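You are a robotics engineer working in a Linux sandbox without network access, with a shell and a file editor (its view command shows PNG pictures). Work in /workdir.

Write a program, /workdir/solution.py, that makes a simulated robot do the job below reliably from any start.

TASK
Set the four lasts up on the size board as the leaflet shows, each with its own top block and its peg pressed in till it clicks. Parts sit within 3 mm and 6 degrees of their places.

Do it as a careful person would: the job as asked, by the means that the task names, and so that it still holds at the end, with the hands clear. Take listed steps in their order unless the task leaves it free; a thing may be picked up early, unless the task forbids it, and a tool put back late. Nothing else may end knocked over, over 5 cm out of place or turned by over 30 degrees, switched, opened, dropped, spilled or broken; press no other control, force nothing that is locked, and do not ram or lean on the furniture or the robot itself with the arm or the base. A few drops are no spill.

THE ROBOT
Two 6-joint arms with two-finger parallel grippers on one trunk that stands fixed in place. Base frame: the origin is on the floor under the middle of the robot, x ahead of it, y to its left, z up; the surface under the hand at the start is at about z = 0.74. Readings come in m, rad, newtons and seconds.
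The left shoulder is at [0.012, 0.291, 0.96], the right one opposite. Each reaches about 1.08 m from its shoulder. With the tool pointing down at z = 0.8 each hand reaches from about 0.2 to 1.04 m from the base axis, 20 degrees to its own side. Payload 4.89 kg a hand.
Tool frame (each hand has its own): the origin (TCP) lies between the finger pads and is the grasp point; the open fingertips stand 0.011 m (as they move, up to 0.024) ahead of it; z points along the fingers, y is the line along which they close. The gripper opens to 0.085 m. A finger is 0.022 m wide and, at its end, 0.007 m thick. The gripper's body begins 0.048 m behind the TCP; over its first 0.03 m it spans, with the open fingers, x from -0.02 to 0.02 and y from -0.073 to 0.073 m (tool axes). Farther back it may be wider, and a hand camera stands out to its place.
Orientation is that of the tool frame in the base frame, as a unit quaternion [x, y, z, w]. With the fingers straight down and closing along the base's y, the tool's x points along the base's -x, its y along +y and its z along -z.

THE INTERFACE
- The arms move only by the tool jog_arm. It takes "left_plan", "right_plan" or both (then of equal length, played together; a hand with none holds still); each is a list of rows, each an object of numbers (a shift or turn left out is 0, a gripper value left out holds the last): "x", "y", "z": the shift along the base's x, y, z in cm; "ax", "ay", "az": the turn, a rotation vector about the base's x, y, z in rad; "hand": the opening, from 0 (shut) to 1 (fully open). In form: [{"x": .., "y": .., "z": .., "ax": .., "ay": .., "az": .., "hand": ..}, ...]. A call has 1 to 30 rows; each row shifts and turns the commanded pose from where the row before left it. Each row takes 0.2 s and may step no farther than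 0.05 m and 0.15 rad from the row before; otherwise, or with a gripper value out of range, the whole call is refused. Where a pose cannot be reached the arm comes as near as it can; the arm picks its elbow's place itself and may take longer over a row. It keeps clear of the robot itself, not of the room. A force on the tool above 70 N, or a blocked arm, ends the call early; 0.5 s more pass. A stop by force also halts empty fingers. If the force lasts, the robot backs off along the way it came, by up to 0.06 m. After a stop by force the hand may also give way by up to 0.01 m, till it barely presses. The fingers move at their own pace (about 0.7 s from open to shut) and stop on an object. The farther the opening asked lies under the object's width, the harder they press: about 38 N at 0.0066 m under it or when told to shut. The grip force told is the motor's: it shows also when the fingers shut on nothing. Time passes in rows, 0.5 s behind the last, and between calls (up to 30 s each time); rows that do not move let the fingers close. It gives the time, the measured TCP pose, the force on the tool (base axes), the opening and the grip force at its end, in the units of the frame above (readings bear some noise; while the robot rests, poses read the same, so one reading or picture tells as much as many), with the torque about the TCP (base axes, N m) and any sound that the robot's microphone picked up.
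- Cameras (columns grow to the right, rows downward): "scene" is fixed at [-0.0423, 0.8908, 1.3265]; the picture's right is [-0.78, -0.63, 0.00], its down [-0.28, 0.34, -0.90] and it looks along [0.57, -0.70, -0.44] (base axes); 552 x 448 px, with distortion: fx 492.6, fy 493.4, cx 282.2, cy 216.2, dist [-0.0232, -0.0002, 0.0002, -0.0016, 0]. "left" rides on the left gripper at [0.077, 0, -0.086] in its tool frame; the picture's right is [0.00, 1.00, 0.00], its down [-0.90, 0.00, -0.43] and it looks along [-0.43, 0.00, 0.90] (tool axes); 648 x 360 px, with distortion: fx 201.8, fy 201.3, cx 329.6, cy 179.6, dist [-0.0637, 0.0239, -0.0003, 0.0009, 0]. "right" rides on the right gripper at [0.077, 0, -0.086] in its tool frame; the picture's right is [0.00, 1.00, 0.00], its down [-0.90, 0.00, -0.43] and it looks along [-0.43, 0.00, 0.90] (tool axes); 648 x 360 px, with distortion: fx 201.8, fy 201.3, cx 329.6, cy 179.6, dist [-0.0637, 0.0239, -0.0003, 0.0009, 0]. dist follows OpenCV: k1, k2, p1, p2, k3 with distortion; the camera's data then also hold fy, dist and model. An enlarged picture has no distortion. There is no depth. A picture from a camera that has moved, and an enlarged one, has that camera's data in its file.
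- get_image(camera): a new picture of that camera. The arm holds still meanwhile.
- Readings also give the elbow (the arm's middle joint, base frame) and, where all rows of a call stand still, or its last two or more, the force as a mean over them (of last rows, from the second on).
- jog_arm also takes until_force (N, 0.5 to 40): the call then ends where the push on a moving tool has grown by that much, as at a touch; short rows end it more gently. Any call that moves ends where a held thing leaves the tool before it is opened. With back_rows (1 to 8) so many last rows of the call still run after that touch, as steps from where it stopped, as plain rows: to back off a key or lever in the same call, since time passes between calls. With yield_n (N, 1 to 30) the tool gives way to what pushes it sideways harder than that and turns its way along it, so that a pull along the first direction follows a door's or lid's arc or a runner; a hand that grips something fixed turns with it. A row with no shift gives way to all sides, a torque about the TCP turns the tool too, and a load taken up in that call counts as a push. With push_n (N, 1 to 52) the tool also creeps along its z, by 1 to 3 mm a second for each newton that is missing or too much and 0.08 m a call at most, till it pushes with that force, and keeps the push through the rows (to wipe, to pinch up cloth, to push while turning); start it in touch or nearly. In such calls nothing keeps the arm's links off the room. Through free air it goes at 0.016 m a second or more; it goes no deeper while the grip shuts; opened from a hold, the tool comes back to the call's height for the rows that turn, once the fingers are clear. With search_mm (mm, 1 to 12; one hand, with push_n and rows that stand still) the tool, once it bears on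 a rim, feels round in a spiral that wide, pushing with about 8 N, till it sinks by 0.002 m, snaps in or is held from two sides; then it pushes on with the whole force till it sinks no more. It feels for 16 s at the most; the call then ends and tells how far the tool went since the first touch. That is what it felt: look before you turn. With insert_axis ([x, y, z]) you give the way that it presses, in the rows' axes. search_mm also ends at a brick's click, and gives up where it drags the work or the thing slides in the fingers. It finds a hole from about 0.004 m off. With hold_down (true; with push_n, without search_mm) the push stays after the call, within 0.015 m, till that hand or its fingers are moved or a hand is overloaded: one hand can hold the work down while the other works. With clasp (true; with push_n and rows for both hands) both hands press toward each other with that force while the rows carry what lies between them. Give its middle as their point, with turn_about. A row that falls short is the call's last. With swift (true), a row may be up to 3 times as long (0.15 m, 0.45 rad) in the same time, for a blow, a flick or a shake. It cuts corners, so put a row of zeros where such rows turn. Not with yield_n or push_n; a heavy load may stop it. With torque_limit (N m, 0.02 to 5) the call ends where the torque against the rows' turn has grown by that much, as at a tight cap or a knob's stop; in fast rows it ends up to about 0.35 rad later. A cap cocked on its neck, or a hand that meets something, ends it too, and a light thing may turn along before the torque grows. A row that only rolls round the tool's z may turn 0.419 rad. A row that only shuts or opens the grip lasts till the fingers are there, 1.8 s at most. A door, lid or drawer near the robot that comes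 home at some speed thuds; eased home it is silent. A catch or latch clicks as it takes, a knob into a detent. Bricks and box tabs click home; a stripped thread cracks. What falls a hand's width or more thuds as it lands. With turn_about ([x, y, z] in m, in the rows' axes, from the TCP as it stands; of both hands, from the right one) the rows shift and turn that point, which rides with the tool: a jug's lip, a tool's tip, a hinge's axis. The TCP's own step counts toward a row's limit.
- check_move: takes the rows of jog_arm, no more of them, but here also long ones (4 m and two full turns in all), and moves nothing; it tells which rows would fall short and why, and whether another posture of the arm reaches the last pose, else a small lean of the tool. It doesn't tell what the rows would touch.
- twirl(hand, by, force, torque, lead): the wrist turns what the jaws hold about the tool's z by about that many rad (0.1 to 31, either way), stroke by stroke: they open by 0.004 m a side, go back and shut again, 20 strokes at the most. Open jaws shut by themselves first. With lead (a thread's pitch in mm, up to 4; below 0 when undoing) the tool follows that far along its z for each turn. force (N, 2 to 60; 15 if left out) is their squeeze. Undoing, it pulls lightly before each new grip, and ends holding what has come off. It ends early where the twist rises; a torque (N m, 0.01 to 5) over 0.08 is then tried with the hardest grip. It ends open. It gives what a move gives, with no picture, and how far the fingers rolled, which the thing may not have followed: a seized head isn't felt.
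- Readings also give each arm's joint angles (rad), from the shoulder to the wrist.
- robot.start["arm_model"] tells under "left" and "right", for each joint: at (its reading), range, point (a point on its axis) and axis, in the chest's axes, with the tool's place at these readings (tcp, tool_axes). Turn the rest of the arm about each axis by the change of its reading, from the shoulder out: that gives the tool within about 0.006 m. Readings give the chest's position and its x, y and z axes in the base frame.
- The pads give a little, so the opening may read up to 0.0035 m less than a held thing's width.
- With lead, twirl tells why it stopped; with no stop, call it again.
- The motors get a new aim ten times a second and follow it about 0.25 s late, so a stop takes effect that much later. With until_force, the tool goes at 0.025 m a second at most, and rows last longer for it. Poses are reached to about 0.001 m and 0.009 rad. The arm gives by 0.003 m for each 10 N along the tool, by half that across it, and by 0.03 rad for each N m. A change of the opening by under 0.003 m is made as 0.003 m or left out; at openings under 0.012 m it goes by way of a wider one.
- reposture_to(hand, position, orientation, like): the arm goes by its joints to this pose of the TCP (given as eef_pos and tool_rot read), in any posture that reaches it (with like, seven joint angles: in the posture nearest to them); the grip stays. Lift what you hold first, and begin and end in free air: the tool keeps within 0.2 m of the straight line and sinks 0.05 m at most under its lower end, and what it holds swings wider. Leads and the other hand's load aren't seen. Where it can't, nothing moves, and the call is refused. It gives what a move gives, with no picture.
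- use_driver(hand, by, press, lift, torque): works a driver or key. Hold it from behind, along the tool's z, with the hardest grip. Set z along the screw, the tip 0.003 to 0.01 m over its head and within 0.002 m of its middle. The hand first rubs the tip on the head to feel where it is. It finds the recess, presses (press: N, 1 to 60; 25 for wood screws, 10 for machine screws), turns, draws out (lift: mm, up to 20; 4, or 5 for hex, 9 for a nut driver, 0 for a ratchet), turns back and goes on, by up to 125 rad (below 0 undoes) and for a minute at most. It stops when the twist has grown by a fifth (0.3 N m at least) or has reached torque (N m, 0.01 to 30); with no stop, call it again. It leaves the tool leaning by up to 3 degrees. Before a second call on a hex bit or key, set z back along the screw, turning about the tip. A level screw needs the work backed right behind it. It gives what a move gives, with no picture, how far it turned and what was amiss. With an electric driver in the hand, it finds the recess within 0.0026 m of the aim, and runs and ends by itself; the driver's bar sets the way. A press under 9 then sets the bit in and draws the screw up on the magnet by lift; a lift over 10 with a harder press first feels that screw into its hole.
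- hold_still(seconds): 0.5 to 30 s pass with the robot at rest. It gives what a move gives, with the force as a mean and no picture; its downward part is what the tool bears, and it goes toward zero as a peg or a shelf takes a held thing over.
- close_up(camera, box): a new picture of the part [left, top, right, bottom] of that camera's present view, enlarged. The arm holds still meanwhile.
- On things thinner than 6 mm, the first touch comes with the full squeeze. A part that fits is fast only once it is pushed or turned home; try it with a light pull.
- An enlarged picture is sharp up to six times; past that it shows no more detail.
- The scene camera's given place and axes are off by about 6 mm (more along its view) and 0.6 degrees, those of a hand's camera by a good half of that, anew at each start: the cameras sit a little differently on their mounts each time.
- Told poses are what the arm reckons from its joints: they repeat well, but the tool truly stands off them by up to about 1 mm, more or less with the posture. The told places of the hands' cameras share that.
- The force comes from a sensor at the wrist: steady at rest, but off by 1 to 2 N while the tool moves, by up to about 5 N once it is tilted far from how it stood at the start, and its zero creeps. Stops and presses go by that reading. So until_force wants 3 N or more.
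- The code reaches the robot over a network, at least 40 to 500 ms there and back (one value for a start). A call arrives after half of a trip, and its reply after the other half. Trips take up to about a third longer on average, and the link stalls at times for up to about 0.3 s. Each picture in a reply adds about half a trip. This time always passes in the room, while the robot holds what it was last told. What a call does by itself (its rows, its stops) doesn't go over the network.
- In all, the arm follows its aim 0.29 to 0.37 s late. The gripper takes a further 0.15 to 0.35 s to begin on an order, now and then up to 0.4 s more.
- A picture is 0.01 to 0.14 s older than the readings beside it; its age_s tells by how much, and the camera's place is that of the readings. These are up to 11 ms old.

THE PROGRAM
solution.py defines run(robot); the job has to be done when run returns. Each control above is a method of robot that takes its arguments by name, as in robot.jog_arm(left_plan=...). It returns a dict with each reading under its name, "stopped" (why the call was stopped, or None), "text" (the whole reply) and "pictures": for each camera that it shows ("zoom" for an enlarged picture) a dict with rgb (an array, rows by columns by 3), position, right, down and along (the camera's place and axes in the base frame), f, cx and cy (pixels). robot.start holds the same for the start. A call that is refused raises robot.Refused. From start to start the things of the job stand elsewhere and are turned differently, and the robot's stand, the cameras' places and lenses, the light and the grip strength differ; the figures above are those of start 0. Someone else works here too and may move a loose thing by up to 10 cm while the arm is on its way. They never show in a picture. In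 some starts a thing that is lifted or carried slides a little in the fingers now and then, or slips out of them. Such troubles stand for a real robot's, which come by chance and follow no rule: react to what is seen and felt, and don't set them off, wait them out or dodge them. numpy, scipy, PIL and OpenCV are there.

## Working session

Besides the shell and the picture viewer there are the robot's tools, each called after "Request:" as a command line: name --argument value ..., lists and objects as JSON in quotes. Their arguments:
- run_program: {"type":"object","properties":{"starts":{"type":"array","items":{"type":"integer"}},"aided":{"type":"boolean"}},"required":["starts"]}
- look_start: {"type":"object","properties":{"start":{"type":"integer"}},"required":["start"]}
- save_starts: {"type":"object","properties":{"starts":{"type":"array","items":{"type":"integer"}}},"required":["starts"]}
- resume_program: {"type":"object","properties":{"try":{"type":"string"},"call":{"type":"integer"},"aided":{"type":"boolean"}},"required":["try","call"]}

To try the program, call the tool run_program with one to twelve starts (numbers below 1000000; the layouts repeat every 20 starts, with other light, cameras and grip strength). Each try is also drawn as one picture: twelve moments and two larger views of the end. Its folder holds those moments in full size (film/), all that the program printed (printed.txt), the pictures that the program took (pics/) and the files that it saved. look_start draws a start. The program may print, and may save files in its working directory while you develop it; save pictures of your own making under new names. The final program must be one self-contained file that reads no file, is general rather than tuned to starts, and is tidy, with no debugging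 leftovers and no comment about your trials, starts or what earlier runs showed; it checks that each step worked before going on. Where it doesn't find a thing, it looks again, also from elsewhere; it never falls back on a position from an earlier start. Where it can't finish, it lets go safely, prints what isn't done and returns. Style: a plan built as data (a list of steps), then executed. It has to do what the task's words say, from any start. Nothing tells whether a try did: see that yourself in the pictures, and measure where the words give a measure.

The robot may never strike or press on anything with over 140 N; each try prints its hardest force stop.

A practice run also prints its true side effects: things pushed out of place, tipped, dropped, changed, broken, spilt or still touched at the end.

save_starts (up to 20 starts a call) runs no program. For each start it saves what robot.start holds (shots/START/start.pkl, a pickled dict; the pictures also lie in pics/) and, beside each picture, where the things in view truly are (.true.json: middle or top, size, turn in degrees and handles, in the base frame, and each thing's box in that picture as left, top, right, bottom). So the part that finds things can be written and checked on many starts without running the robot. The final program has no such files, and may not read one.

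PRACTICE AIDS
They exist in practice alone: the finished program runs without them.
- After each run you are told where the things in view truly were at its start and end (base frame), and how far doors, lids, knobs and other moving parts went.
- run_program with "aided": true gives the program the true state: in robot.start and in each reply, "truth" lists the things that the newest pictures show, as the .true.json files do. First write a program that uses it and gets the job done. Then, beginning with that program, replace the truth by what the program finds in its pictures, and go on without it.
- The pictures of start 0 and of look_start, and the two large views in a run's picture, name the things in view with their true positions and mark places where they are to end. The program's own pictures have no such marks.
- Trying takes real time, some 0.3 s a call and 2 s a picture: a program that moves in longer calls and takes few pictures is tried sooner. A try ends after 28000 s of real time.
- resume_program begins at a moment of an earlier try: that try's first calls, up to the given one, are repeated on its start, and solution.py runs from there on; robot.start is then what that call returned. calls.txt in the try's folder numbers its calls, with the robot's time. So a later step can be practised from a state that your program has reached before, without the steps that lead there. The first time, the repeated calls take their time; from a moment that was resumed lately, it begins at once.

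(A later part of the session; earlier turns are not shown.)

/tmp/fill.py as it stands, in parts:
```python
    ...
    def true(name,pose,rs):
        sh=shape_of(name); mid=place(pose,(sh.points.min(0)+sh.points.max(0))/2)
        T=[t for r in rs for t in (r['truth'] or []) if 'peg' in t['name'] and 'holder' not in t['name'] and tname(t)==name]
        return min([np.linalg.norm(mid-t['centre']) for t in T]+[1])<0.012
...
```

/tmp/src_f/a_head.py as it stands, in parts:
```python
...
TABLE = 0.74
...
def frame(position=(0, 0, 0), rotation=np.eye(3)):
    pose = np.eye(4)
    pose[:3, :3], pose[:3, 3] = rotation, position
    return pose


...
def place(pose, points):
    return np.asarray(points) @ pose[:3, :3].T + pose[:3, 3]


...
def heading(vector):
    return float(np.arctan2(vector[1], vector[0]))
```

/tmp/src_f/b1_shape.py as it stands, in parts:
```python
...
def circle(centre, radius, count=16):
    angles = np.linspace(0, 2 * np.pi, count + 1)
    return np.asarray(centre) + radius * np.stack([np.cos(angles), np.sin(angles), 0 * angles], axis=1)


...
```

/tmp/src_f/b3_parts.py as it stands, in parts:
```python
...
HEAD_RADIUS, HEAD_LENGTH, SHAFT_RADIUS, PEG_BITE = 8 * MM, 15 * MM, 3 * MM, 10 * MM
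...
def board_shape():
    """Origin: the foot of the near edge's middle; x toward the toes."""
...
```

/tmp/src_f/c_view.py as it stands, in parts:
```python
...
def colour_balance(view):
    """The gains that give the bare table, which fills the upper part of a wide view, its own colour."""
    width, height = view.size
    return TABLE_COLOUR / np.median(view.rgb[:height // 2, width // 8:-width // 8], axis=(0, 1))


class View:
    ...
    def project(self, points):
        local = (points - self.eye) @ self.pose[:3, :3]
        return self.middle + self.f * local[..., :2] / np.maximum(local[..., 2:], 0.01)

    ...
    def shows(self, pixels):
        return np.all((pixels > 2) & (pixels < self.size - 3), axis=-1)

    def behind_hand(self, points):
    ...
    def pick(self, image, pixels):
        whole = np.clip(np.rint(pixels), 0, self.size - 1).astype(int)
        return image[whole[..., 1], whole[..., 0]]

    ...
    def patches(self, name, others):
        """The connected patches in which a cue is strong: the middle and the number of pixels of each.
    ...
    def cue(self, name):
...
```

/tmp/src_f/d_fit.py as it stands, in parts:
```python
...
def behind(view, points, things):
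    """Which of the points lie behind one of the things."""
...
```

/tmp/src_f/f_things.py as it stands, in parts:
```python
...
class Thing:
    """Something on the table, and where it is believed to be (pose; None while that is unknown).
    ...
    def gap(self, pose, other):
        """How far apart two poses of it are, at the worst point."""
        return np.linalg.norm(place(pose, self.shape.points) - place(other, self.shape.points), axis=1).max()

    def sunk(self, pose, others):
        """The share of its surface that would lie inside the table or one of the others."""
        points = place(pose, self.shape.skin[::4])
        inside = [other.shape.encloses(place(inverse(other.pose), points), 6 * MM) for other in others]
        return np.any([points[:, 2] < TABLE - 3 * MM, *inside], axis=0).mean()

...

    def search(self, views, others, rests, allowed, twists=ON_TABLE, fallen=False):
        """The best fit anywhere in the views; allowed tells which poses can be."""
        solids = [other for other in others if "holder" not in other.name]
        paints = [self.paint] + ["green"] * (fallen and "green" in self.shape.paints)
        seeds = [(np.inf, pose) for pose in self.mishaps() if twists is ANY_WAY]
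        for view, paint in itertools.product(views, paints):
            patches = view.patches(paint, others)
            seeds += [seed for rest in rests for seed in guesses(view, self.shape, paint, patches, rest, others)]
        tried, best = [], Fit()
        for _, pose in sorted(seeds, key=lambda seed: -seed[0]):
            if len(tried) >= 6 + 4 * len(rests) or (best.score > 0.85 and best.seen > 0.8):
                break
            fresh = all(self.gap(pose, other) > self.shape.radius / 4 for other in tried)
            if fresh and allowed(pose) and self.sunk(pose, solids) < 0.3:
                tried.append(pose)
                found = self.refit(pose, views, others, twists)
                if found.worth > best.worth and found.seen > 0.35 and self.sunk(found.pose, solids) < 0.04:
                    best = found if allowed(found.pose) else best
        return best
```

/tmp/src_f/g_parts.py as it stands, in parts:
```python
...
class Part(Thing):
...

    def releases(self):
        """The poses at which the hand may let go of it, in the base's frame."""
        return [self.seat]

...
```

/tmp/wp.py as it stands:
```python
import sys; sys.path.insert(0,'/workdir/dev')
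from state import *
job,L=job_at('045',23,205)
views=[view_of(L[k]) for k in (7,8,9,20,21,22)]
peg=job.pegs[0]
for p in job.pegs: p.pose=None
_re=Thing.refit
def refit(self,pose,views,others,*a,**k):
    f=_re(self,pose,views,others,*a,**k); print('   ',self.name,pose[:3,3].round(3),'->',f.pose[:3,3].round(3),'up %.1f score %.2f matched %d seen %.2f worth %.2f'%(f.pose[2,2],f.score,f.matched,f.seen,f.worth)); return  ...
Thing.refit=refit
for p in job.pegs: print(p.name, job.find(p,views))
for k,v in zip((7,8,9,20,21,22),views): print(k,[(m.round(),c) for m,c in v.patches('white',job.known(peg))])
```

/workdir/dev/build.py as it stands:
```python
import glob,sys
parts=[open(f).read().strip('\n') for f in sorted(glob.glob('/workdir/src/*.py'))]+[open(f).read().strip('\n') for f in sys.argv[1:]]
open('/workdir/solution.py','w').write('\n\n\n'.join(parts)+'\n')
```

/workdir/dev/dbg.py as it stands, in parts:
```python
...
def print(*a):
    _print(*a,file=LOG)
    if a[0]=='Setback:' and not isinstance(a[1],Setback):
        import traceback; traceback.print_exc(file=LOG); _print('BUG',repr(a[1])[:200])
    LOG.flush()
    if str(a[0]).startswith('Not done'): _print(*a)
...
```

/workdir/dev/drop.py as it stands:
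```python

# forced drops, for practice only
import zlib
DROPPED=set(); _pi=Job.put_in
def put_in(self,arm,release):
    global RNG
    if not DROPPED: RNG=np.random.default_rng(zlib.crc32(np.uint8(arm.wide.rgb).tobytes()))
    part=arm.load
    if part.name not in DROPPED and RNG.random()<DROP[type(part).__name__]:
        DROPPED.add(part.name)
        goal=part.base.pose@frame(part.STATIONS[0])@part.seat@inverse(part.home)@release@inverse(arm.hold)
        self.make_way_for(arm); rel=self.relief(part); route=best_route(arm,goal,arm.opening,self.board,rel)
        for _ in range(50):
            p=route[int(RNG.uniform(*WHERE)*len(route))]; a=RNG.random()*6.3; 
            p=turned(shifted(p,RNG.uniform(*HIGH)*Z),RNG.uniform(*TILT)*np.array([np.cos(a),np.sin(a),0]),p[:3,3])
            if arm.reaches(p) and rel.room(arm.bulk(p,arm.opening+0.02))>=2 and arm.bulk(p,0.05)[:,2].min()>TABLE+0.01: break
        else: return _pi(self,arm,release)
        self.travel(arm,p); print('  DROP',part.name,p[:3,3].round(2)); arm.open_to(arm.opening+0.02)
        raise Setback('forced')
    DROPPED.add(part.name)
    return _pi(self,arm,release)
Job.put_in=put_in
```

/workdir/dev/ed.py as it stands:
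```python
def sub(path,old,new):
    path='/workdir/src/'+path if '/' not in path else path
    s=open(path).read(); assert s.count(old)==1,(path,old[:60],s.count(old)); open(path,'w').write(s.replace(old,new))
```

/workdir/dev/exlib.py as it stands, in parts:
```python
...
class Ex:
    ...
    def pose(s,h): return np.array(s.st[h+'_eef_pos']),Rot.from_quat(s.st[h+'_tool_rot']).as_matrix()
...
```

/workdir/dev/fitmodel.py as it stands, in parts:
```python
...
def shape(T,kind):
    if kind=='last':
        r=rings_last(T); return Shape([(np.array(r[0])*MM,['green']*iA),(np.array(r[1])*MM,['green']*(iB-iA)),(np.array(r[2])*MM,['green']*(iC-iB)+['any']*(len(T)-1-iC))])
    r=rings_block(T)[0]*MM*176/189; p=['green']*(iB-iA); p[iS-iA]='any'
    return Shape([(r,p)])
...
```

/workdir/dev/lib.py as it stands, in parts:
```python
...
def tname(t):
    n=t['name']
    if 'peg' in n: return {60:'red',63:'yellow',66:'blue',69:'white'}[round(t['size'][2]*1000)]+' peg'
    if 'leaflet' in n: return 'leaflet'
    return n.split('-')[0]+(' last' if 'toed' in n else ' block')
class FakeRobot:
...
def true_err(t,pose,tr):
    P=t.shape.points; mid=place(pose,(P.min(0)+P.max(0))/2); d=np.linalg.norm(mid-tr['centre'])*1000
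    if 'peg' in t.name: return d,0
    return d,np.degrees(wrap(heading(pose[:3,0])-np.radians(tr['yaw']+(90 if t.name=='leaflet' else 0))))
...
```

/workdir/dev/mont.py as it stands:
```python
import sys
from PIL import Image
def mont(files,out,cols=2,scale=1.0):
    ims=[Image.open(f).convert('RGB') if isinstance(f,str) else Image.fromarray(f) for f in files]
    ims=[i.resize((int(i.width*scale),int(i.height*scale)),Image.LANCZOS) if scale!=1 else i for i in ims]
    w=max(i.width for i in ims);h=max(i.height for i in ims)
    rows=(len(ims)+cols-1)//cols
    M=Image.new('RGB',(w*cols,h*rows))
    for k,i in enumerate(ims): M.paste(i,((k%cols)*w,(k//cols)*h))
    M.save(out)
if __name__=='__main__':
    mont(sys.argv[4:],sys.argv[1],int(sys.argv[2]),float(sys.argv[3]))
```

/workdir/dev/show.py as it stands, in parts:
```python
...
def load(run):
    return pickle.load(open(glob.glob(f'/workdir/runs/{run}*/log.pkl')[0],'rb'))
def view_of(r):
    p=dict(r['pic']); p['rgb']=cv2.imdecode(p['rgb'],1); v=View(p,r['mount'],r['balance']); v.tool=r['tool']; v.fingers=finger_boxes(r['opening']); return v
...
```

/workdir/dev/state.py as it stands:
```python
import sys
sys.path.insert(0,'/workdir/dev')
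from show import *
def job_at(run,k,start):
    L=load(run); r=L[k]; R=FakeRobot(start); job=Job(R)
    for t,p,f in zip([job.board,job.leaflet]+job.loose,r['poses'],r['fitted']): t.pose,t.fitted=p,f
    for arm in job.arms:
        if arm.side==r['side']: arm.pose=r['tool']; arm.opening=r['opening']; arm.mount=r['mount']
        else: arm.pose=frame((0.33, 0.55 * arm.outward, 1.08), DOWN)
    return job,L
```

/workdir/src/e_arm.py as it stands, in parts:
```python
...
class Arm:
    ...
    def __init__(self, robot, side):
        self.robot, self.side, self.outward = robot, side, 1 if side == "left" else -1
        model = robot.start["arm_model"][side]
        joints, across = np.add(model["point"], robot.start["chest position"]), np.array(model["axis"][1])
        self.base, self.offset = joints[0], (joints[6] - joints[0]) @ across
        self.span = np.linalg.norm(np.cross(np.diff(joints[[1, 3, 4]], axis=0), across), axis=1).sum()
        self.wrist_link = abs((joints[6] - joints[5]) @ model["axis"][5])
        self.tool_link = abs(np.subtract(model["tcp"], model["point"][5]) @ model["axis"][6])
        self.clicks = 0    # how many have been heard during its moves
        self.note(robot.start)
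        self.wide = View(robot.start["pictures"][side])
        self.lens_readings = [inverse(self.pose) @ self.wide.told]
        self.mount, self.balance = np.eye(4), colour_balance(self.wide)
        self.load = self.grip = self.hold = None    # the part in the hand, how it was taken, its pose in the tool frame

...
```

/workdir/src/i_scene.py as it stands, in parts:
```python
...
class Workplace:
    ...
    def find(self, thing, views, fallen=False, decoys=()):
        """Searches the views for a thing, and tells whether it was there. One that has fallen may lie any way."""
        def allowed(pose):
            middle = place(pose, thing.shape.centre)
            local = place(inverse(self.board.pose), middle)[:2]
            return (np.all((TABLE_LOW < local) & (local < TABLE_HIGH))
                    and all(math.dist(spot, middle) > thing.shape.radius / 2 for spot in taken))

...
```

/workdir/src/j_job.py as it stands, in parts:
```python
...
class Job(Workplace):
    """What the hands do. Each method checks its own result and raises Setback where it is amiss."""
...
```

```bash
cd /workdir; python3 - <<'E'
import sys; sys.path.insert(0,'dev')
from ed import sub
sub('src/f_things.py','''    def search(self, views,''','''    def credible(self, pose, views, others):
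        """Whether a fit to the edges may be believed."""
        return True

    def search(self, views,''')
sub('src/f_things.py','''                    best = found if allowed(found.pose) else best''','''                    best = found if allowed(found.pose) and self.credible(found.pose, views, others) else best''')
sub('src/g_parts.py','''    def releases(self):
        return [self.seat @ frame((self.length''','''    def credible(self, pose, views, others):
        """Any edge will do for a white head, so it has to be colourless inside, too."""
        head = place(pose, np.vstack([circle(HEAD_LENGTH * Z * part, 0.8 * HEAD_RADIUS) for part in (0.2, 0.5, 0.8)]))
        greys = []
        for view in views:
            shown = view.shows(view.project(head)) & ~view.behind_hand(head) & ~behind(view, head, others)
            greys += list(view.pick(view.cue("steel"), view.project(head[shown])))
        return self.colour != "white" or sum(greys) > 0.7 * len(greys)

    def releases(self):
        return [self.seat @ frame((self.length''')
E
python3 /tmp/wp.py | grep -v '^[0-9]' | grep -v '^    '; sed -i 's/^for k,v in zip.*$/print([p.pose[:3,3] for p in job.pegs])/' /tmp/wp.py; python3 /tmp/wp.py | tail -1; python3 dev/show.py 045 0 1 10 15 plain; python3 - <<'E'
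import pickle
res=pickle.load(open('/tmp/fill0.pkl','rb'))+pickle.load(open('/tmp/fill1.pkl','rb'))
print([r for r in res if r[2]=='stock' and not r[4]])
import collections
print(sorted((r[1],r[0]) for r in res if r[2]=='stock' and r[3]=='blue peg' and r[1]>17))
E
```

```text
white peg True
blue peg True
yellow peg True
red peg True
[array([0.6448, 0.4722, 0.7988]), array([ 0.5881, -0.3934,  0.7958]), array([ 0.7103, -0.1419,  0.7479]), array([0.6536, 0.3309, 0.7479])]
[('024_start62', 19, 'stock', 'white peg', np.False_, np.float32(0.13611111), np.float64(0.09807801561773485)), ('045_start205', 23, 'stock', 'white peg', np.False_, np.float32(0.38184193), np.float64(0.09807801561773494))]
[(19, '021_start63'), (19, '024_start62'), (19, '025_start84'), (19, '028_start102'), (19, '032_start118'), (19, '033_start122'), (19, '033_start123'), (19, '034_start123'), (19, '034_start124'), (22, '021_start72'), (22, '023_start61'), (22, '023_start78'), (22, '027_start87'), (22, '032_start112'), (22, '032_start117'), (23, '023_start62'), (23, '025_start82'), (23, '025_start83'), (23, '025_start87'), (23, '026_start98'), (23, '045_start205')]
```

View /workdir/pics/a.png

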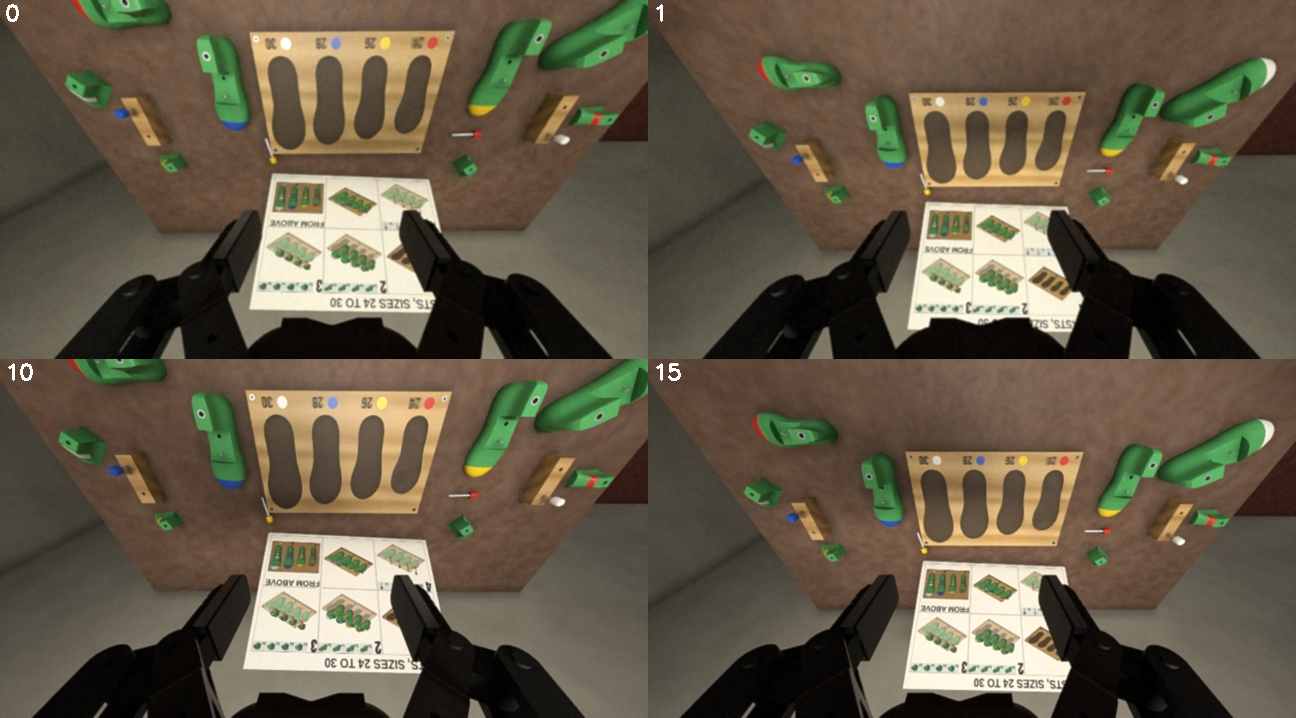

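```bash
cd /workdir; cat > /tmp/bd.py <<'E'
import sys; sys.path.insert(0,'/workdir/dev')
from state import *
_re=Thing.refit; V=[0]
def refit(self,pose,views,others,*a,**k):
    f=_re(self,pose,views,others,*a,**k)
    if V[0]: print('   ',place(pose,self.shape.centre).round(3),'%.0f'%np.degrees(heading(pose[:3,0])),'->',place(f.pose,self.shape.centre).round(3),'%.0f score %.2f seen %.2f'%(np.degrees(heading(f.pose[:3,0])),f.score,f.seen))
    return f
Thing.refit=refit
board=Thing('board',board_shape(),'wood')
for run in sys.argv[1:]:
    L=load(run); true=L[-1]['poses'][0]; print(run,'true',place(true,board.shape.centre).round(3),'%.0f'%np.degrees(heading(true[:3,0])))
    for k,r in enumerate(L[:24]):
        if r['poses'][2] is None and r['pic']['f']<200 and abs(r['pic']['position'][2]-1.18)<0.02:
            v=view_of(r); v.balance=colour_balance(v); V[0]=run=='045'
            f=board.search([v],(),[frame(TABLE*Z)],lambda p:True); print('  #',k,'%.2f'%f.score,'gap %.0f'%(1000*board.gap(f.pose,true)) if f.pose is not None else None,[(m.round().tolist(),int(c)) for m,c in v.patches('wood',()) if c>1500])
E
python3 /tmp/bd.py 045 023_start62 025_start82 025_start83 026_start98 032_start112 032_start117 | cut -c1-170
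```

```text
045 true [0.581 0.039 0.747] -0
    [0.617 0.081 0.747] -150 -> [0.62  0.062 0.747] -152 score 0.20 seen 1.00
    [0.616 0.078 0.747] 30 -> [0.612 0.052 0.747] 17 score 0.19 seen 1.00
    [0.611 0.086 0.747] -165 -> [0.624 0.059 0.747] -156 score 0.22 seen 1.00
    [0.624 0.077 0.747] 45 -> [0.625 0.085 0.747] 52 score 0.08 seen 1.00
  # 0 0.22 gap 455 [([373.0, 106.0], 7647), ([550.0, 117.0], 1638)]
    [0.573 0.055 0.747] 180 -> [0.585 0.044 0.747] -179 score 0.37 seen 1.00
    [0.571 0.053 0.747] 0 -> [0.575 0.041 0.747] 0 score 0.99 seen 1.00
  # 1 0.99 gap 8 [([352.0, 135.0], 9164)]
    [0.632 0.03  0.747] 175 -> [0.643 0.031 0.747] 164 score 0.22 seen 1.00
    [0.63  0.027 0.747] -5 -> [0.618 0.027 0.747] -7 score 0.28 seen 1.00
    [0.639 0.012 0.747] 30 -> [0.634 0.027 0.747] 38 score 0.15 seen 1.00
    [0.637 0.016 0.747] -155 -> [0.622 0.029 0.747] -156 score 0.15 seen 1.00
  # 10 0.28 gap 65 [([340.0, 117.0], 5616), ([546.0, 120.0], 1575)]
    [0.571 0.042 0.747] 180 -> [0.579 0.037 0.747] -176 score 0.31 seen 1.00
    [0.57  0.037 0.747] 5 -> [0.576 0.034 0.747] -0 score 0.99 seen 1.00
  # 15 0.99 gap 7 [([347.0, 134.0], 8510)]
023_start62 true [0.581 0.041 0.747] 0
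  # 0 0.21 gap 449 [([366.0, 106.0], 7746), ([545.0, 119.0], 1575)]
  # 1 0.99 gap 8 [([347.0, 137.0], 9238)]
  # 10 0.28 gap 40 [([346.0, 122.0], 5360), ([547.0, 119.0], 1580)]
  # 15 0.99 gap 3 [([350.0, 137.0], 8172)]
025_start82 true [0.582 0.039 0.747] -0
  # 0 0.23 gap 454 [([367.0, 108.0], 7945)]
  # 1 0.98 gap 3 [([350.0, 139.0], 9231)]
  # 10 0.28 gap 485 [([350.0, 124.0], 4979)]
  # 15 0.99 gap 4 [([351.0, 137.0], 8348)]
025_start83 true [0.581 0.089 0.747] -0
  # 0 0.16 gap 450 [([397.0, 103.0], 8114), ([568.0, 121.0], 1508)]
  # 1 0.99 gap 2 [([373.0, 137.0], 9065)]
  # 10 0.27 gap 54 [([384.0, 117.0], 5141)]
  # 15 0.94 gap 8 [([370.0, 139.0], 7379)]
026_start98 true [0.583 0.041 0.747] 0
  # 0 0.17 gap 93 [([369.0, 105.0], 8242), ([548.0, 121.0], 1555)]
  # 1 0.99 gap 5 [([353.0, 137.0], 9023)]
  # 10 0.32 gap 32 [([346.0, 119.0], 5651), ([548.0, 120.0], 1563)]
  # 15 0.99 gap 4 [([349.0, 137.0], 8882)]
032_start112 true [0.581 0.04  0.747] -0
  # 0 0.49 gap 22 [([369.0, 106.0], 8669), ([548.0, 122.0], 1573)]
  # 9 0.32 gap 38 [([350.0, 121.0], 5360), ([549.0, 121.0], 1515)]
  # 14 0.99 gap 3 [([351.0, 139.0], 9018)]
032_start117 true [ 0.582 -0.01   0.747] -0
  # 0 0.58 gap 11 [([335.0, 116.0], 6199)]
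  # 9 0.28 gap 41 [([318.0, 117.0], 5937)]
  # 14 0.98 gap 3 [([327.0, 137.0], 8668)]
```

```bash
cd /workdir; cat > dev/stocktest.py <<'E'
import sys; sys.path.insert(0,'/workdir/dev')
from state import *
_re=Thing.refit; C=[]
def refit(self,pose,views,others,*a,**k):
    f=_re(self,pose,views,others,*a,**k)
    if f.seen>0.35 and f.score>0.4 and self.credible(f.pose,views,others) and self.sunk(f.pose,[o for o in others if 'holder' not in o.name])<0.04: C.append(f)
    return f
Thing.refit=refit
low={}
for f in sorted(glob.glob('/workdir/runs/0[2-9]*/log.pkl'))[int(sys.argv[1])::2]:
    run=f.split('/')[-2]
    try: L=load(run)
    except Exception: continue
    k0=next((k for k,r in enumerate(L) if r['poses'][2] is not None),None)
    if k0 is None: continue
    idx=[k for k in range(k0) if L[k]['pic']['position'][2]>1.1 and abs(L[k]['pic']['position'][1])>0.2 and L[k]['pic']['f']>250]
    V=[view_of(L[k]) for k in idx]; job=Job(FakeRobot(int(run.split('start')[1])))
    job.board.pose,job.leaflet.pose=L[k0]['poses'][:2]; T={tname(t):t for k in idx for t in L[k]['truth'] or [] if 'holder' not in t['name']}
    o=[]
    for t in job.loose:
        del C[:]; ok=job.find(t,V); n=t.name.replace('top ','')
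        if not ok: o.append(n+' NOT FOUND'); continue
        if n in T and true_err(t,t.pose,T[n])[0]>12: o.append(n+' WRONG %.0f'%true_err(t,t.pose,T[n])[0])
        best=next(c for c in C if c.pose is t.pose); low.setdefault(n.split()[-1],[]).append(best.score)
        if 'holder' in n: continue
        far=[c for c in C if t.gap(c.pose,t.pose)>0.02 and c.worth>0.65*best.worth]
        if far: c=max(far,key=lambda c:c.worth); o.append('%s %.2f/%.2f vs %.2f/%.2f gap %.0f'%(n,best.score,best.worth,c.score,c.worth,1000*t.gap(c.pose,t.pose)))
    if o: print(run,*o,sep=' | ',flush=True)
print({k:np.sort(v)[:4].round(2).tolist() for k,v in low.items()})
E
(timeout 570 python3 dev/stocktest.py 0 > /tmp/s0.txt 2>&1 & timeout 570 python3 dev/stocktest.py 1 > /tmp/s1.txt 2>&1; wait); cat /tmp/s0.txt /tmp/s1.txt | cut -c1-220
```

```text
Traceback (most recent call last):
  File "/workdir/dev/stocktest.py", line 23, in <module>
    if n in T and true_err(t,t.pose,T[n])[0]>12: o.append(n+' WRONG %.0f'%true_err(t,t.pose,T[n])[0])
                  ~~~~~~~~^^^^^^^^^^^^^^^
  File "/workdir/dev/lib.py", line 67, in true_err
    return d,np.degrees(wrap(heading(pose[:3,0])-np.radians(tr['yaw']+(90 if t.name=='leaflet' else 0))))
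                        ^^^^
NameError: name 'wrap' is not defined
Traceback (most recent call last):
  File "/workdir/dev/stocktest.py", line 23, in <module>
    if n in T and true_err(t,t.pose,T[n])[0]>12: o.append(n+' WRONG %.0f'%true_err(t,t.pose,T[n])[0])
                  ~~~~~~~~^^^^^^^^^^^^^^^
  File "/workdir/dev/lib.py", line 67, in true_err
    return d,np.degrees(wrap(heading(pose[:3,0])-np.radians(tr['yaw']+(90 if t.name=='leaflet' else 0))))
                        ^^^^
NameError: name 'wrap' is not defined
```

```bash
cd /workdir; sed -i 's/^_re=Thing.refit; C=\[\]/wrap=lambda a:a; _re=Thing.refit; C=[]/' dev/stocktest.py; (timeout 570 python3 dev/stocktest.py 0 > /tmp/s0.txt 2>&1 & timeout 570 python3 dev/stocktest.py 1 > /tmp/s1.txt 2>&1; wait); cat /tmp/s0.txt /tmp/s1.txt | cut -c1-220
```

```text
Traceback (most recent call last):
  File "/workdir/dev/stocktest.py", line 23, in <module>
    if n in T and true_err(t,t.pose,T[n])[0]>12: o.append(n+' WRONG %.0f'%true_err(t,t.pose,T[n])[0])
                  ~~~~~~~~^^^^^^^^^^^^^^^
  File "/workdir/dev/lib.py", line 67, in true_err
    return d,np.degrees(wrap(heading(pose[:3,0])-np.radians(tr['yaw']+(90 if t.name=='leaflet' else 0))))
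                        ^^^^
NameError: name 'wrap' is not defined
Traceback (most recent call last):
  File "/workdir/dev/stocktest.py", line 23, in <module>
    if n in T and true_err(t,t.pose,T[n])[0]>12: o.append(n+' WRONG %.0f'%true_err(t,t.pose,T[n])[0])
                  ~~~~~~~~^^^^^^^^^^^^^^^
  File "/workdir/dev/lib.py", line 67, in true_err
    return d,np.degrees(wrap(heading(pose[:3,0])-np.radians(tr['yaw']+(90 if t.name=='leaflet' else 0))))
                        ^^^^
NameError: name 'wrap' is not defined
```

```bash
cd /workdir; echo 'def wrap(a): return (a+np.pi)%(2*np.pi)-np.pi' >> dev/lib.py; (timeout 570 python3 dev/stocktest.py 0 > /tmp/s0.txt 2>&1 & timeout 570 python3 dev/stocktest.py 1 > /tmp/s1.txt 2>&1; wait); cat /tmp/s0.txt /tmp/s1.txt | cut -c1-220
```

```text
{'last': [0.77, 0.77, 0.78, 0.8], 'holder': [0.6, 0.6, 0.61, 0.62], 'block': [0.66, 0.73, 0.73, 0.75], 'peg': [0.65, 0.7, 0.7, 0.7]}
032_start118 | yellow peg 0.71/2.51 vs 0.61/1.67 gap 80
033_start122 | red block NOT FOUND
{'last': [0.74, 0.79, 0.8, 0.8], 'holder': [0.58, 0.58, 0.6, 0.61], 'block': [0.6, 0.66, 0.7, 0.74], 'peg': [0.61, 0.62, 0.68, 0.69]}
```

```bash
cd /workdir; python3 dev/build.py dev/dbg.py; awk 'length>120' src/*.py
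```

```text
(no output)
```

Request:
run_program --starts '[205,62]' --aided true

```text
start 205: the program ran to its end; ended at 796 s after 401 calls; force stops 0; side effects: none; picture: runs/046_start205/film.png
truly, at the start (base frame, m): red-toed last middle [0.43, -0.347, 0.77], turned -92.0 degrees; red-striped top block middle [0.616, 0.572, 0.758], turned -84.0 degrees; yellow-toed last middle [0.531, 0.327, 0.773], turned -1.0 degrees; yellow-striped top block middle [0.726, -0.395, 0.759], turned -76.0 degrees; blue-toed last middle [0.556, -0.203, 0.775], turned -6.0 degrees; blue-striped top block middle [0.744, 0.348, 0.761], turned 44.0 degrees; white-toed last middle [0.468, 0.487, 0.778], turned 119.0 degrees; white-striped top block middle [0.555, -0.484, 0.762], turned -48.0 degrees; locking peg middle [0.656, 0.317, 0.746], turned -145.0 degrees; locking peg middle [0.695, -0.145, 0.746], turned -168.0 degrees; locking peg middle [0.589, -0.393, 0.778], turned -90.0 degrees; locking peg middle [0.645, 0.473, 0.78], turned -90.0 degrees; last leaflet middle [0.869, 0.053, 0.873], turned -93.0 degrees
truly, at the end (base frame, m): red-toed last middle [0.574, 0.172, 0.78], turned 0.0 degrees; red-striped top block middle [0.57, 0.173, 0.792], turned 0.0 degrees; yellow-toed last middle [0.581, 0.087, 0.783], turned 0.0 degrees; yellow-striped top block middle [0.575, 0.088, 0.796], turned 0.0 degrees; blue-toed last middle [0.587, -0.001, 0.785], turned 0.0 degrees; blue-striped top block middle [0.581, 0.0, 0.8], turned 1.0 degrees; white-toed last middle [0.594, -0.091, 0.788], turned 0.0 degrees; white-striped top block middle [0.587, -0.09, 0.803], turned -1.0 degrees; locking peg middle [0.556, 0.174, 0.795], turned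 176.0 degrees; locking peg middle [0.561, 0.089, 0.799], turned 139.0 degrees; locking peg middle [0.565, 0.0, 0.802], turned 178.0 degrees; locking peg middle [0.57, -0.089, 0.806], turned 167.0 degrees

start 62: the program ran to its end; ended at 1182 s after 550 calls; force stops 0; side effects: none; picture: runs/046_start62/film.png
truly, at the start (base frame, m): red-toed last middle [0.674, -0.278, 0.77], turned -6.0 degrees; red-striped top block middle [0.88, 0.382, 0.758], turned 3.0 degrees; yellow-toed last middle [0.475, 0.281, 0.773], turned 8.0 degrees; yellow-striped top block middle [0.694, -0.18, 0.759], turned 17.0 degrees; blue-toed last middle [0.481, -0.183, 0.775], turned 11.0 degrees; blue-striped top block middle [0.846, 0.291, 0.761], turned 95.0 degrees; white-toed last middle [0.564, 0.39, 0.778], turned 8.0 degrees; white-striped top block middle [0.729, -0.389, 0.762], turned 160.0 degrees; locking peg middle [0.71, 0.5, 0.746], turned 9.0 degrees; locking peg middle [0.559, -0.451, 0.746], turned 48.0 degrees; locking peg middle [0.589, -0.393, 0.778], turned -90.0 degrees; locking peg middle [0.645, 0.473, 0.78], turned -90.0 degrees; last leaflet middle [0.855, -0.002, 0.873], turned -89.0 degrees
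truly, at the end (base frame, m): red-toed last middle [0.575, 0.172, 0.78], turned 0.0 degrees; red-striped top block middle [0.57, 0.172, 0.792], turned 0.0 degrees; yellow-toed last middle [0.581, 0.086, 0.783], turned 0.0 degrees; yellow-striped top block middle [0.575, 0.087, 0.796], turned 1.0 degrees; blue-toed last middle [0.589, -0.002, 0.785], turned 0.0 degrees; blue-striped top block middle [0.583, -0.001, 0.8], turned 0.0 degrees; white-toed last middle [0.594, -0.091, 0.788], turned 1.0 degrees; white-striped top block middle [0.587, -0.09, 0.803], turned 1.0 degrees; locking peg middle [0.557, 0.174, 0.795], turned -179.0 degrees; locking peg middle [0.561, 0.088, 0.798], turned -97.0 degrees; locking peg middle [0.567, 0.0, 0.802], turned 168.0 degrees; locking peg middle [0.57, -0.089, 0.806], turned 147.0 degrees
```

```bash
cd /workdir; python3 dev/story.py 046 | cut -c1-700; cat > dev/d3.py <<'E'
DROP={'Last':0.3,'Block':0.45,'Peg':0.25}; WHERE=(0.05,0.6); HIGH=(0.01,0.05); TILT=(0.3,0.8)
E
python3 dev/build.py dev/dbg.py dev/d3.py dev/drop.py
```

```text
##### 046_start205
blue peg: [r c0.0 t0 t w16 @245] SLIP #70(0.53 -0.25 0.748 up -1 0.1 0.1) #72(0.53 -0.25 0.748 up -1 0.1 0.1) [r c0.9 t29 h w16 @268]
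yellow peg: [r c3.3 t30 t w16 @300] down14 #81(0.71 -0.26 0.748 up -1 0.1 0.1) #83(0.71 -0.26 0.748 up -1 0.1 0.1) [l c1.2 t39 h w16 @323]
##### 046_start62
white last: [l c0.7 t0 h w58 @40] !the white last is not where it was #20(0.60 0.41 0.762 up 0 0 1) #22(0.60 0.41 0.762 up 0 0 1) [l c6.6 t0 h w28 @55] SLIP #26(0.58 0.40 0.762 up 0 0 1) #28(0.58 0.40 0.762 up 0 0 1) [l c3.0 t0 h w58 @76] SLIP #32(0.58 0.13 0.776 up 0 0 1) #34(0.58 0.13 0.776 up 0 0 1) [r c2.4 t14 h w58 @97]
blue block: [l c0.0 t0 t w35 @207] SLIP #63(0.48 0.29 0.758 up 0.1 -1 -0.2) #65(0.48 0.29 0.758 up 0.1 -1 -0.2) [l c6.4 t30 h w57 @232] down14 #70(0.46 0.34 0.756 up 0 0 1) #72(0.46 0.34 0.756 up 0 0 1) [l c1.4 t0 h w35 @255] miss8 miss20 miss21 miss20 slid#84(-3.4 -0.2 3.6 -0.2 -0.8 1.8)
red block: [l c1.7 t0 h w30 @315] SLIP #94(0.81 0.39 0.753 up 0 0 1) #96(0.81 0.39 0.753 up 0 0 1) [l c2.6 t0 h w30 @338]
yellow peg: [r c0.7 t40 h w16 @423] miss14 !the yellow peg does not click !the yellow peg does not click
red peg: [l c1.5 t0 t w16 @478] down14 #122(0.71 0.34 0.748 up -1 -0.1 0.1) #124(0.71 0.34 0.748 up -1 -0.1 0.1) [l c0.7 t39 h w16 @504]
```

Request:
run_program --starts '[132,133,134,135,136,137,138,139]' --aided true

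```text
start 132: the program ran to its end; ended at 1289 s after 553 calls; force stops 0; side effects: none; picture: runs/047_start132/film.png
truly, at the start (base frame, m): red-toed last middle [0.448, -0.351, 0.77], turned -84.0 degrees; red-striped top block middle [0.628, 0.398, 0.758], turned -96.0 degrees; yellow-toed last middle [0.588, 0.275, 0.773], turned 1.0 degrees; yellow-striped top block middle [0.642, -0.194, 0.759], turned -153.0 degrees; blue-toed last middle [0.488, -0.2, 0.775], turned 173.0 degrees; blue-striped top block middle [0.891, 0.299, 0.761], turned 1.0 degrees; white-toed last middle [0.383, 0.394, 0.778], turned 122.0 degrees; white-striped top block middle [0.825, -0.345, 0.762], turned -44.0 degrees; locking peg middle [0.61, 0.512, 0.746], turned -104.0 degrees; locking peg middle [0.75, -0.438, 0.746], turned -80.0 degrees; locking peg middle [0.589, -0.393, 0.778], turned -90.0 degrees; locking peg middle [0.645, 0.473, 0.78], turned -90.0 degrees; last leaflet middle [0.844, 0.038, 0.873], turned -92.0 degrees
truly, at the end (base frame, m): red-toed last middle [0.574, 0.171, 0.78], turned 0.0 degrees; red-striped top block middle [0.569, 0.172, 0.792], turned 0.0 degrees; yellow-toed last middle [0.581, 0.086, 0.783], turned 0.0 degrees; yellow-striped top block middle [0.575, 0.088, 0.796], turned 0.0 degrees; blue-toed last middle [0.587, -0.001, 0.785], turned 0.0 degrees; blue-striped top block middle [0.581, 0.0, 0.8], turned -1.0 degrees; white-toed last middle [0.595, -0.092, 0.788], turned 1.0 degrees; white-striped top block middle [0.588, -0.091, 0.803], turned 1.0 degrees; locking peg middle [0.555, 0.173, 0.795], turned 175.0 degrees; locking peg middle [0.561, 0.088, 0.798], turned -102.0 degrees; locking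 peg middle [0.565, 0.001, 0.802], turned -168.0 degrees; locking peg middle [0.571, -0.09, 0.806], turned 94.0 degrees

start 133: the program ran to its end; ended at 1272 s after 581 calls; force stops 0; side effects: none; picture: runs/047_start133/film.png
truly, at the start (base frame, m): red-toed last middle [0.469, -0.311, 0.77], turned 26.0 degrees; red-striped top block middle [0.829, 0.588, 0.758], turned -169.0 degrees; yellow-toed last middle [0.686, 0.327, 0.773], turned -2.0 degrees; yellow-striped top block middle [0.952, -0.239, 0.759], turned 62.0 degrees; blue-toed last middle [0.667, -0.162, 0.775], turned -16.0 degrees; blue-striped top block middle [0.826, 0.039, 0.761], turned -80.0 degrees; white-toed last middle [0.587, 0.445, 0.778], turned -8.0 degrees; white-striped top block middle [0.82, -0.196, 0.762], turned -115.0 degrees; locking peg middle [0.816, 0.511, 0.746], turned 110.0 degrees; locking peg middle [0.814, -0.282, 0.746], turned 158.0 degrees; locking peg middle [0.689, -0.343, 0.778], turned -90.0 degrees; locking peg middle [0.745, 0.523, 0.78], turned -90.0 degrees
truly, at the end (base frame, m): red-toed last middle [0.674, 0.221, 0.78], turned 0.0 degrees; red-striped top block middle [0.669, 0.222, 0.792], turned 0.0 degrees; yellow-toed last middle [0.681, 0.136, 0.783], turned 0.0 degrees; yellow-striped top block middle [0.675, 0.138, 0.796], turned -1.0 degrees; blue-toed last middle [0.687, 0.049, 0.785], turned 0.0 degrees; blue-striped top block middle [0.681, 0.05, 0.8], turned 0.0 degrees; white-toed last middle [0.694, -0.042, 0.788], turned 0.0 degrees; white-striped top block middle [0.687, -0.041, 0.803], turned -1.0 degrees; locking peg middle [0.656, 0.223, 0.795], turned -159.0 degrees; locking peg middle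 [0.66, 0.138, 0.798], turned 58.0 degrees; locking peg middle [0.665, 0.051, 0.802], turned -157.0 degrees; locking peg middle [0.67, -0.04, 0.806], turned 146.0 degrees

start 134: the program ran to its end; ended at 964 s after 460 calls; force stops 0; side effects: none; picture: runs/047_start134/film.png
truly, at the start (base frame, m): red-toed last middle [0.531, -0.367, 0.77], turned 3.0 degrees; red-striped top block middle [0.71, 0.533, 0.758], turned 113.0 degrees; yellow-toed last middle [0.583, 0.227, 0.773], turned 17.0 degrees; yellow-striped top block middle [0.497, -0.503, 0.759], turned 141.0 degrees; blue-toed last middle [0.507, -0.265, 0.775], turned 171.0 degrees; blue-striped top block middle [0.824, 0.408, 0.761], turned -41.0 degrees; white-toed last middle [0.542, 0.35, 0.778], turned -5.0 degrees; white-striped top block middle [0.835, -0.269, 0.762], turned -30.0 degrees; locking peg middle [0.551, 0.443, 0.746], turned -2.0 degrees; locking peg middle [0.793, -0.49, 0.746], turned 27.0 degrees; locking peg middle [0.589, -0.443, 0.778], turned -90.0 degrees; locking peg middle [0.645, 0.423, 0.78], turned -90.0 degrees; last leaflet middle [0.851, 0.007, 0.873], turned -82.0 degrees
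truly, at the end (base frame, m): red-toed last middle [0.575, 0.122, 0.78], turned 1.0 degrees; red-striped top block middle [0.57, 0.123, 0.792], turned 1.0 degrees; yellow-toed last middle [0.582, 0.037, 0.783], turned 0.0 degrees; yellow-striped top block middle [0.576, 0.039, 0.796], turned 0.0 degrees; blue-toed last middle [0.587, -0.051, 0.785], turned 0.0 degrees; blue-striped top block middle [0.581, -0.051, 0.8], turned 0.0 degrees; white-toed last middle [0.595, -0.142, 0.788], turned -1.0 degrees; white-striped top block middle [0.588, -0.141, 0.803], turned -1.0 degrees; locking peg middle [0.556, 0.124, 0.795], turned -162.0 degrees; locking peg middle [0.561, 0.039, 0.799], turned -77.0 degrees; locking peg middle [0.565, -0.049, 0.802], turned 145.0 degrees; locking peg middle [0.571, -0.139, 0.806], turned 159.0 degrees

start 135: the program ran to its end; ended at 1016 s after 470 calls; force stops 0; side effects: none; picture: runs/047_start135/film.png
truly, at the start (base frame, m): red-toed last middle [0.559, -0.325, 0.77], turned -10.0 degrees; red-striped top block middle [0.666, 0.27, 0.758], turned 137.0 degrees; yellow-toed last middle [0.748, 0.566, 0.773], turned 15.0 degrees; yellow-striped top block middle [0.749, -0.33, 0.759], turned 12.0 degrees; blue-toed last middle [0.736, -0.2, 0.775], turned 7.0 degrees; blue-striped top block middle [0.768, 0.293, 0.761], turned -177.0 degrees; white-toed last middle [0.512, 0.308, 0.778], turned -153.0 degrees; white-striped top block middle [0.807, -0.485, 0.762], turned -154.0 degrees; locking peg middle [0.849, 0.301, 0.746], turned -25.0 degrees; locking peg middle [0.602, -0.48, 0.746], turned -143.0 degrees; locking peg middle [0.689, -0.393, 0.778], turned -90.0 degrees; locking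 peg middle [0.745, 0.473, 0.78], turned -90.0 degrees
truly, at the end (base frame, m): red-toed last middle [0.675, 0.172, 0.78], turned 0.0 degrees; red-striped top block middle [0.67, 0.173, 0.792], turned 0.0 degrees; yellow-toed last middle [0.681, 0.087, 0.783], turned 0.0 degrees; yellow-striped top block middle [0.675, 0.087, 0.796], turned 1.0 degrees; blue-toed last middle [0.687, -0.001, 0.785], turned 0.0 degrees; blue-striped top block middle [0.681, 0.001, 0.8], turned 0.0 degrees; white-toed last middle [0.694, -0.091, 0.788], turned 0.0 degrees; white-striped top block middle [0.687, -0.09, 0.803], turned 1.0 degrees; locking peg middle [0.656, 0.174, 0.795], turned -162.0 degrees; locking peg middle [0.661, 0.089, 0.798], turned -118.0 degrees; locking peg middle [0.665, 0.002, 0.802], turned 169.0 degrees; locking peg middle [0.67, -0.088, 0.806], turned 173.0 degrees

start 136: the program ran to its end; ended at 744 s after 357 calls; force stops 0; side effects: none; picture: runs/047_start136/film.png
truly, at the start (base frame, m): red-toed last middle [0.59, -0.535, 0.77], turned -144.0 degrees; red-striped top block middle [0.89, 0.342, 0.758], turned 128.0 degrees; yellow-toed last middle [0.585, 0.234, 0.773], turned 2.0 degrees; yellow-striped top block middle [0.909, -0.393, 0.759], turned -57.0 degrees; blue-toed last middle [0.407, -0.238, 0.775], turned -164.0 degrees; blue-striped top block middle [0.795, 0.434, 0.761], turned 8.0 degrees; white-toed last middle [0.646, 0.339, 0.778], turned -7.0 degrees; white-striped top block middle [0.846, -0.306, 0.762], turned 4.0 degrees; locking peg middle [0.76, 0.199, 0.746], turned -94.0 degrees; locking peg middle [0.653, -0.385, 0.746], turned -78.0 degrees; locking peg middle [0.639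, -0.443, 0.778], turned -90.0 degrees; locking peg middle [0.695, 0.423, 0.78], turned -90.0 degrees; last leaflet middle [0.922, -0.003, 0.873], turned -92.0 degrees
truly, at the end (base frame, m): red-toed last middle [0.624, 0.122, 0.78], turned 0.0 degrees; red-striped top block middle [0.62, 0.123, 0.792], turned 0.0 degrees; yellow-toed last middle [0.631, 0.037, 0.783], turned 0.0 degrees; yellow-striped top block middle [0.625, 0.038, 0.796], turned 0.0 degrees; blue-toed last middle [0.637, -0.052, 0.785], turned 0.0 degrees; blue-striped top block middle [0.631, -0.051, 0.8], turned 0.0 degrees; white-toed last middle [0.645, -0.142, 0.788], turned -1.0 degrees; white-striped top block middle [0.638, -0.14, 0.803], turned -1.0 degrees; locking peg middle [0.606, 0.124, 0.795], turned 176.0 degrees; locking peg middle [0.611, 0.039, 0.799], turned 160.0 degrees; locking peg middle [0.615, -0.049, 0.802], turned 53.0 degrees; locking peg middle [0.621, -0.139, 0.806], turned 168.0 degrees

start 137: the program ran to its end; ended at 1499 s after 629 calls; force stops 0; side effects: none; picture: runs/047_start137/film.png
truly, at the start (base frame, m): red-toed last middle [0.504, -0.352, 0.77], turned 2.0 degrees; red-striped top block middle [0.595, 0.269, 0.758], turned 162.0 degrees; yellow-toed last middle [0.453, 0.298, 0.773], turned -110.0 degrees; yellow-striped top block middle [0.663, -0.346, 0.759], turned -161.0 degrees; blue-toed last middle [0.534, -0.252, 0.775], turned -178.0 degrees; blue-striped top block middle [0.844, 0.267, 0.761], turned -93.0 degrees; white-toed last middle [0.816, 0.399, 0.778], turned 1.0 degrees; white-striped top block middle [0.772, -0.339, 0.762], turned 108.0 degrees; locking peg middle [0.699, 0.269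, 0.746], turned -105.0 degrees; locking peg middle [0.707, -0.454, 0.746], turned -33.0 degrees; locking peg middle [0.589, -0.443, 0.778], turned -90.0 degrees; locking peg middle [0.645, 0.423, 0.78], turned -90.0 degrees; last leaflet middle [0.853, -0.01, 0.873], turned -96.0 degrees
truly, at the end (base frame, m): red-toed last middle [0.574, 0.122, 0.78], turned 0.0 degrees; red-striped top block middle [0.569, 0.123, 0.792], turned 0.0 degrees; yellow-toed last middle [0.582, 0.037, 0.783], turned 0.0 degrees; yellow-striped top block middle [0.576, 0.038, 0.796], turned -1.0 degrees; blue-toed last middle [0.587, -0.051, 0.785], turned 0.0 degrees; blue-striped top block middle [0.581, -0.05, 0.8], turned 1.0 degrees; white-toed last middle [0.594, -0.142, 0.788], turned 0.0 degrees; white-striped top block middle [0.587, -0.14, 0.803], turned 0.0 degrees; locking peg middle [0.556, 0.123, 0.795], turned 111.0 degrees; locking peg middle [0.561, 0.039, 0.798], turned -100.0 degrees; locking peg middle [0.565, -0.049, 0.802], turned -71.0 degrees; locking peg middle [0.571, -0.14, 0.806], turned 127.0 degrees

start 138: the program ran to its end; ended at 1313 s after 560 calls; force stops 0; side effects: none; picture: runs/047_start138/film.png
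truly, at the start (base frame, m): red-toed last middle [0.486, -0.201, 0.77], turned -3.0 degrees; red-striped top block middle [0.728, 0.203, 0.758], turned 109.0 degrees; yellow-toed last middle [0.523, 0.29, 0.773], turned 175.0 degrees; yellow-striped top block middle [0.7, -0.256, 0.759], turned 126.0 degrees; blue-toed last middle [0.578, -0.491, 0.775], turned -156.0 degrees; blue-striped top block middle [0.692, 0.292, 0.761], turned -109.0 degrees; white-toed last middle [0.468, 0.465, 0.778], turned 120.0 degrees; white-striped top block middle [0.837, -0.282, 0.762], turned -54.0 degrees; locking peg middle [0.818, 0.425, 0.746], turned -134.0 degrees; locking peg middle [0.46, -0.354, 0.746], turned -152.0 degrees; locking peg middle [0.589, -0.393, 0.778], turned -90.0 degrees; locking peg middle [0.645, 0.473, 0.78], turned -90.0 degrees; last leaflet middle [0.875, 0.057, 0.873], turned -89.0 degrees
truly, at the end (base frame, m): red-toed last middle [0.574, 0.172, 0.78], turned 1.0 degrees; red-striped top block middle [0.569, 0.173, 0.792], turned 0.0 degrees; yellow-toed last middle [0.581, 0.087, 0.783], turned 0.0 degrees; yellow-striped top block middle [0.576, 0.089, 0.796], turned 1.0 degrees; blue-toed last middle [0.587, -0.001, 0.785], turned 0.0 degrees; blue-striped top block middle [0.582, 0.0, 0.8], turned 1.0 degrees; white-toed last middle [0.595, -0.091, 0.788], turned 0.0 degrees; white-striped top block middle [0.589, -0.09, 0.803], turned 0.0 degrees; locking peg middle [0.556, 0.173, 0.795], turned 156.0 degrees; locking peg middle [0.56, 0.089, 0.799], turned -114.0 degrees; locking peg middle [0.565, 0.001, 0.802], turned -105.0 degrees; locking peg middle [0.571, -0.089, 0.806], turned -75.0 degrees

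start 139: the program ran to its end; ended at 934 s after 457 calls; force stops 0; side effects: none; picture: runs/047_start139/film.png
truly, at the start (base frame, m): red-toed last middle [0.82, -0.554, 0.77], turned -41.0 degrees; red-striped top block middle [0.735, 0.302, 0.758], turned 125.0 degrees; yellow-toed last middle [0.702, 0.194, 0.773], turned 8.0 degrees; yellow-striped top block middle [0.742, -0.4, 0.759], turned 115.0 degrees; blue-toed last middle [0.677, -0.289, 0.775], turned -18.0 degrees; blue-striped top block middle [0.516, 0.243, 0.761], turned 175.0 degrees; white-toed last middle [0.649, 0.464, 0.778], turned -19.0 degrees; white-striped top block middle [0.9, -0.33, 0.762], turned -57.0 degrees; locking peg middle [0.827, 0.24, 0.746], turned 3.0 degrees; locking peg middle [0.509, -0.377, 0.746], turned -40.0 degrees; locking peg middle [0.639, -0.493, 0.778], turned -90.0 degrees; locking peg middle [0.695, 0.373, 0.78], turned -90.0 degrees; last leaflet middle [0.926, -0.06, 0.873], turned -90.0 degrees
truly, at the end (base frame, m): red-toed last middle [0.625, 0.072, 0.78], turned -1.0 degrees; red-striped top block middle [0.62, 0.073, 0.792], turned -1.0 degrees; yellow-toed last middle [0.631, -0.014, 0.783], turned 0.0 degrees; yellow-striped top block middle [0.626, -0.013, 0.796], turned 0.0 degrees; blue-toed last middle [0.637, -0.101, 0.785], turned 0.0 degrees; blue-striped top block middle [0.631, -0.1, 0.8], turned 0.0 degrees; white-toed last middle [0.644, -0.192, 0.788], turned 0.0 degrees; white-striped top block middle [0.637, -0.191, 0.803], turned 0.0 degrees; locking peg middle [0.606, 0.074, 0.795], turned 175.0 degrees; locking peg middle [0.611, -0.012, 0.799], turned -138.0 degrees; locking peg middle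 [0.615, -0.099, 0.802], turned -169.0 degrees; locking peg middle [0.62, -0.19, 0.806], turned -3.0 degrees
```

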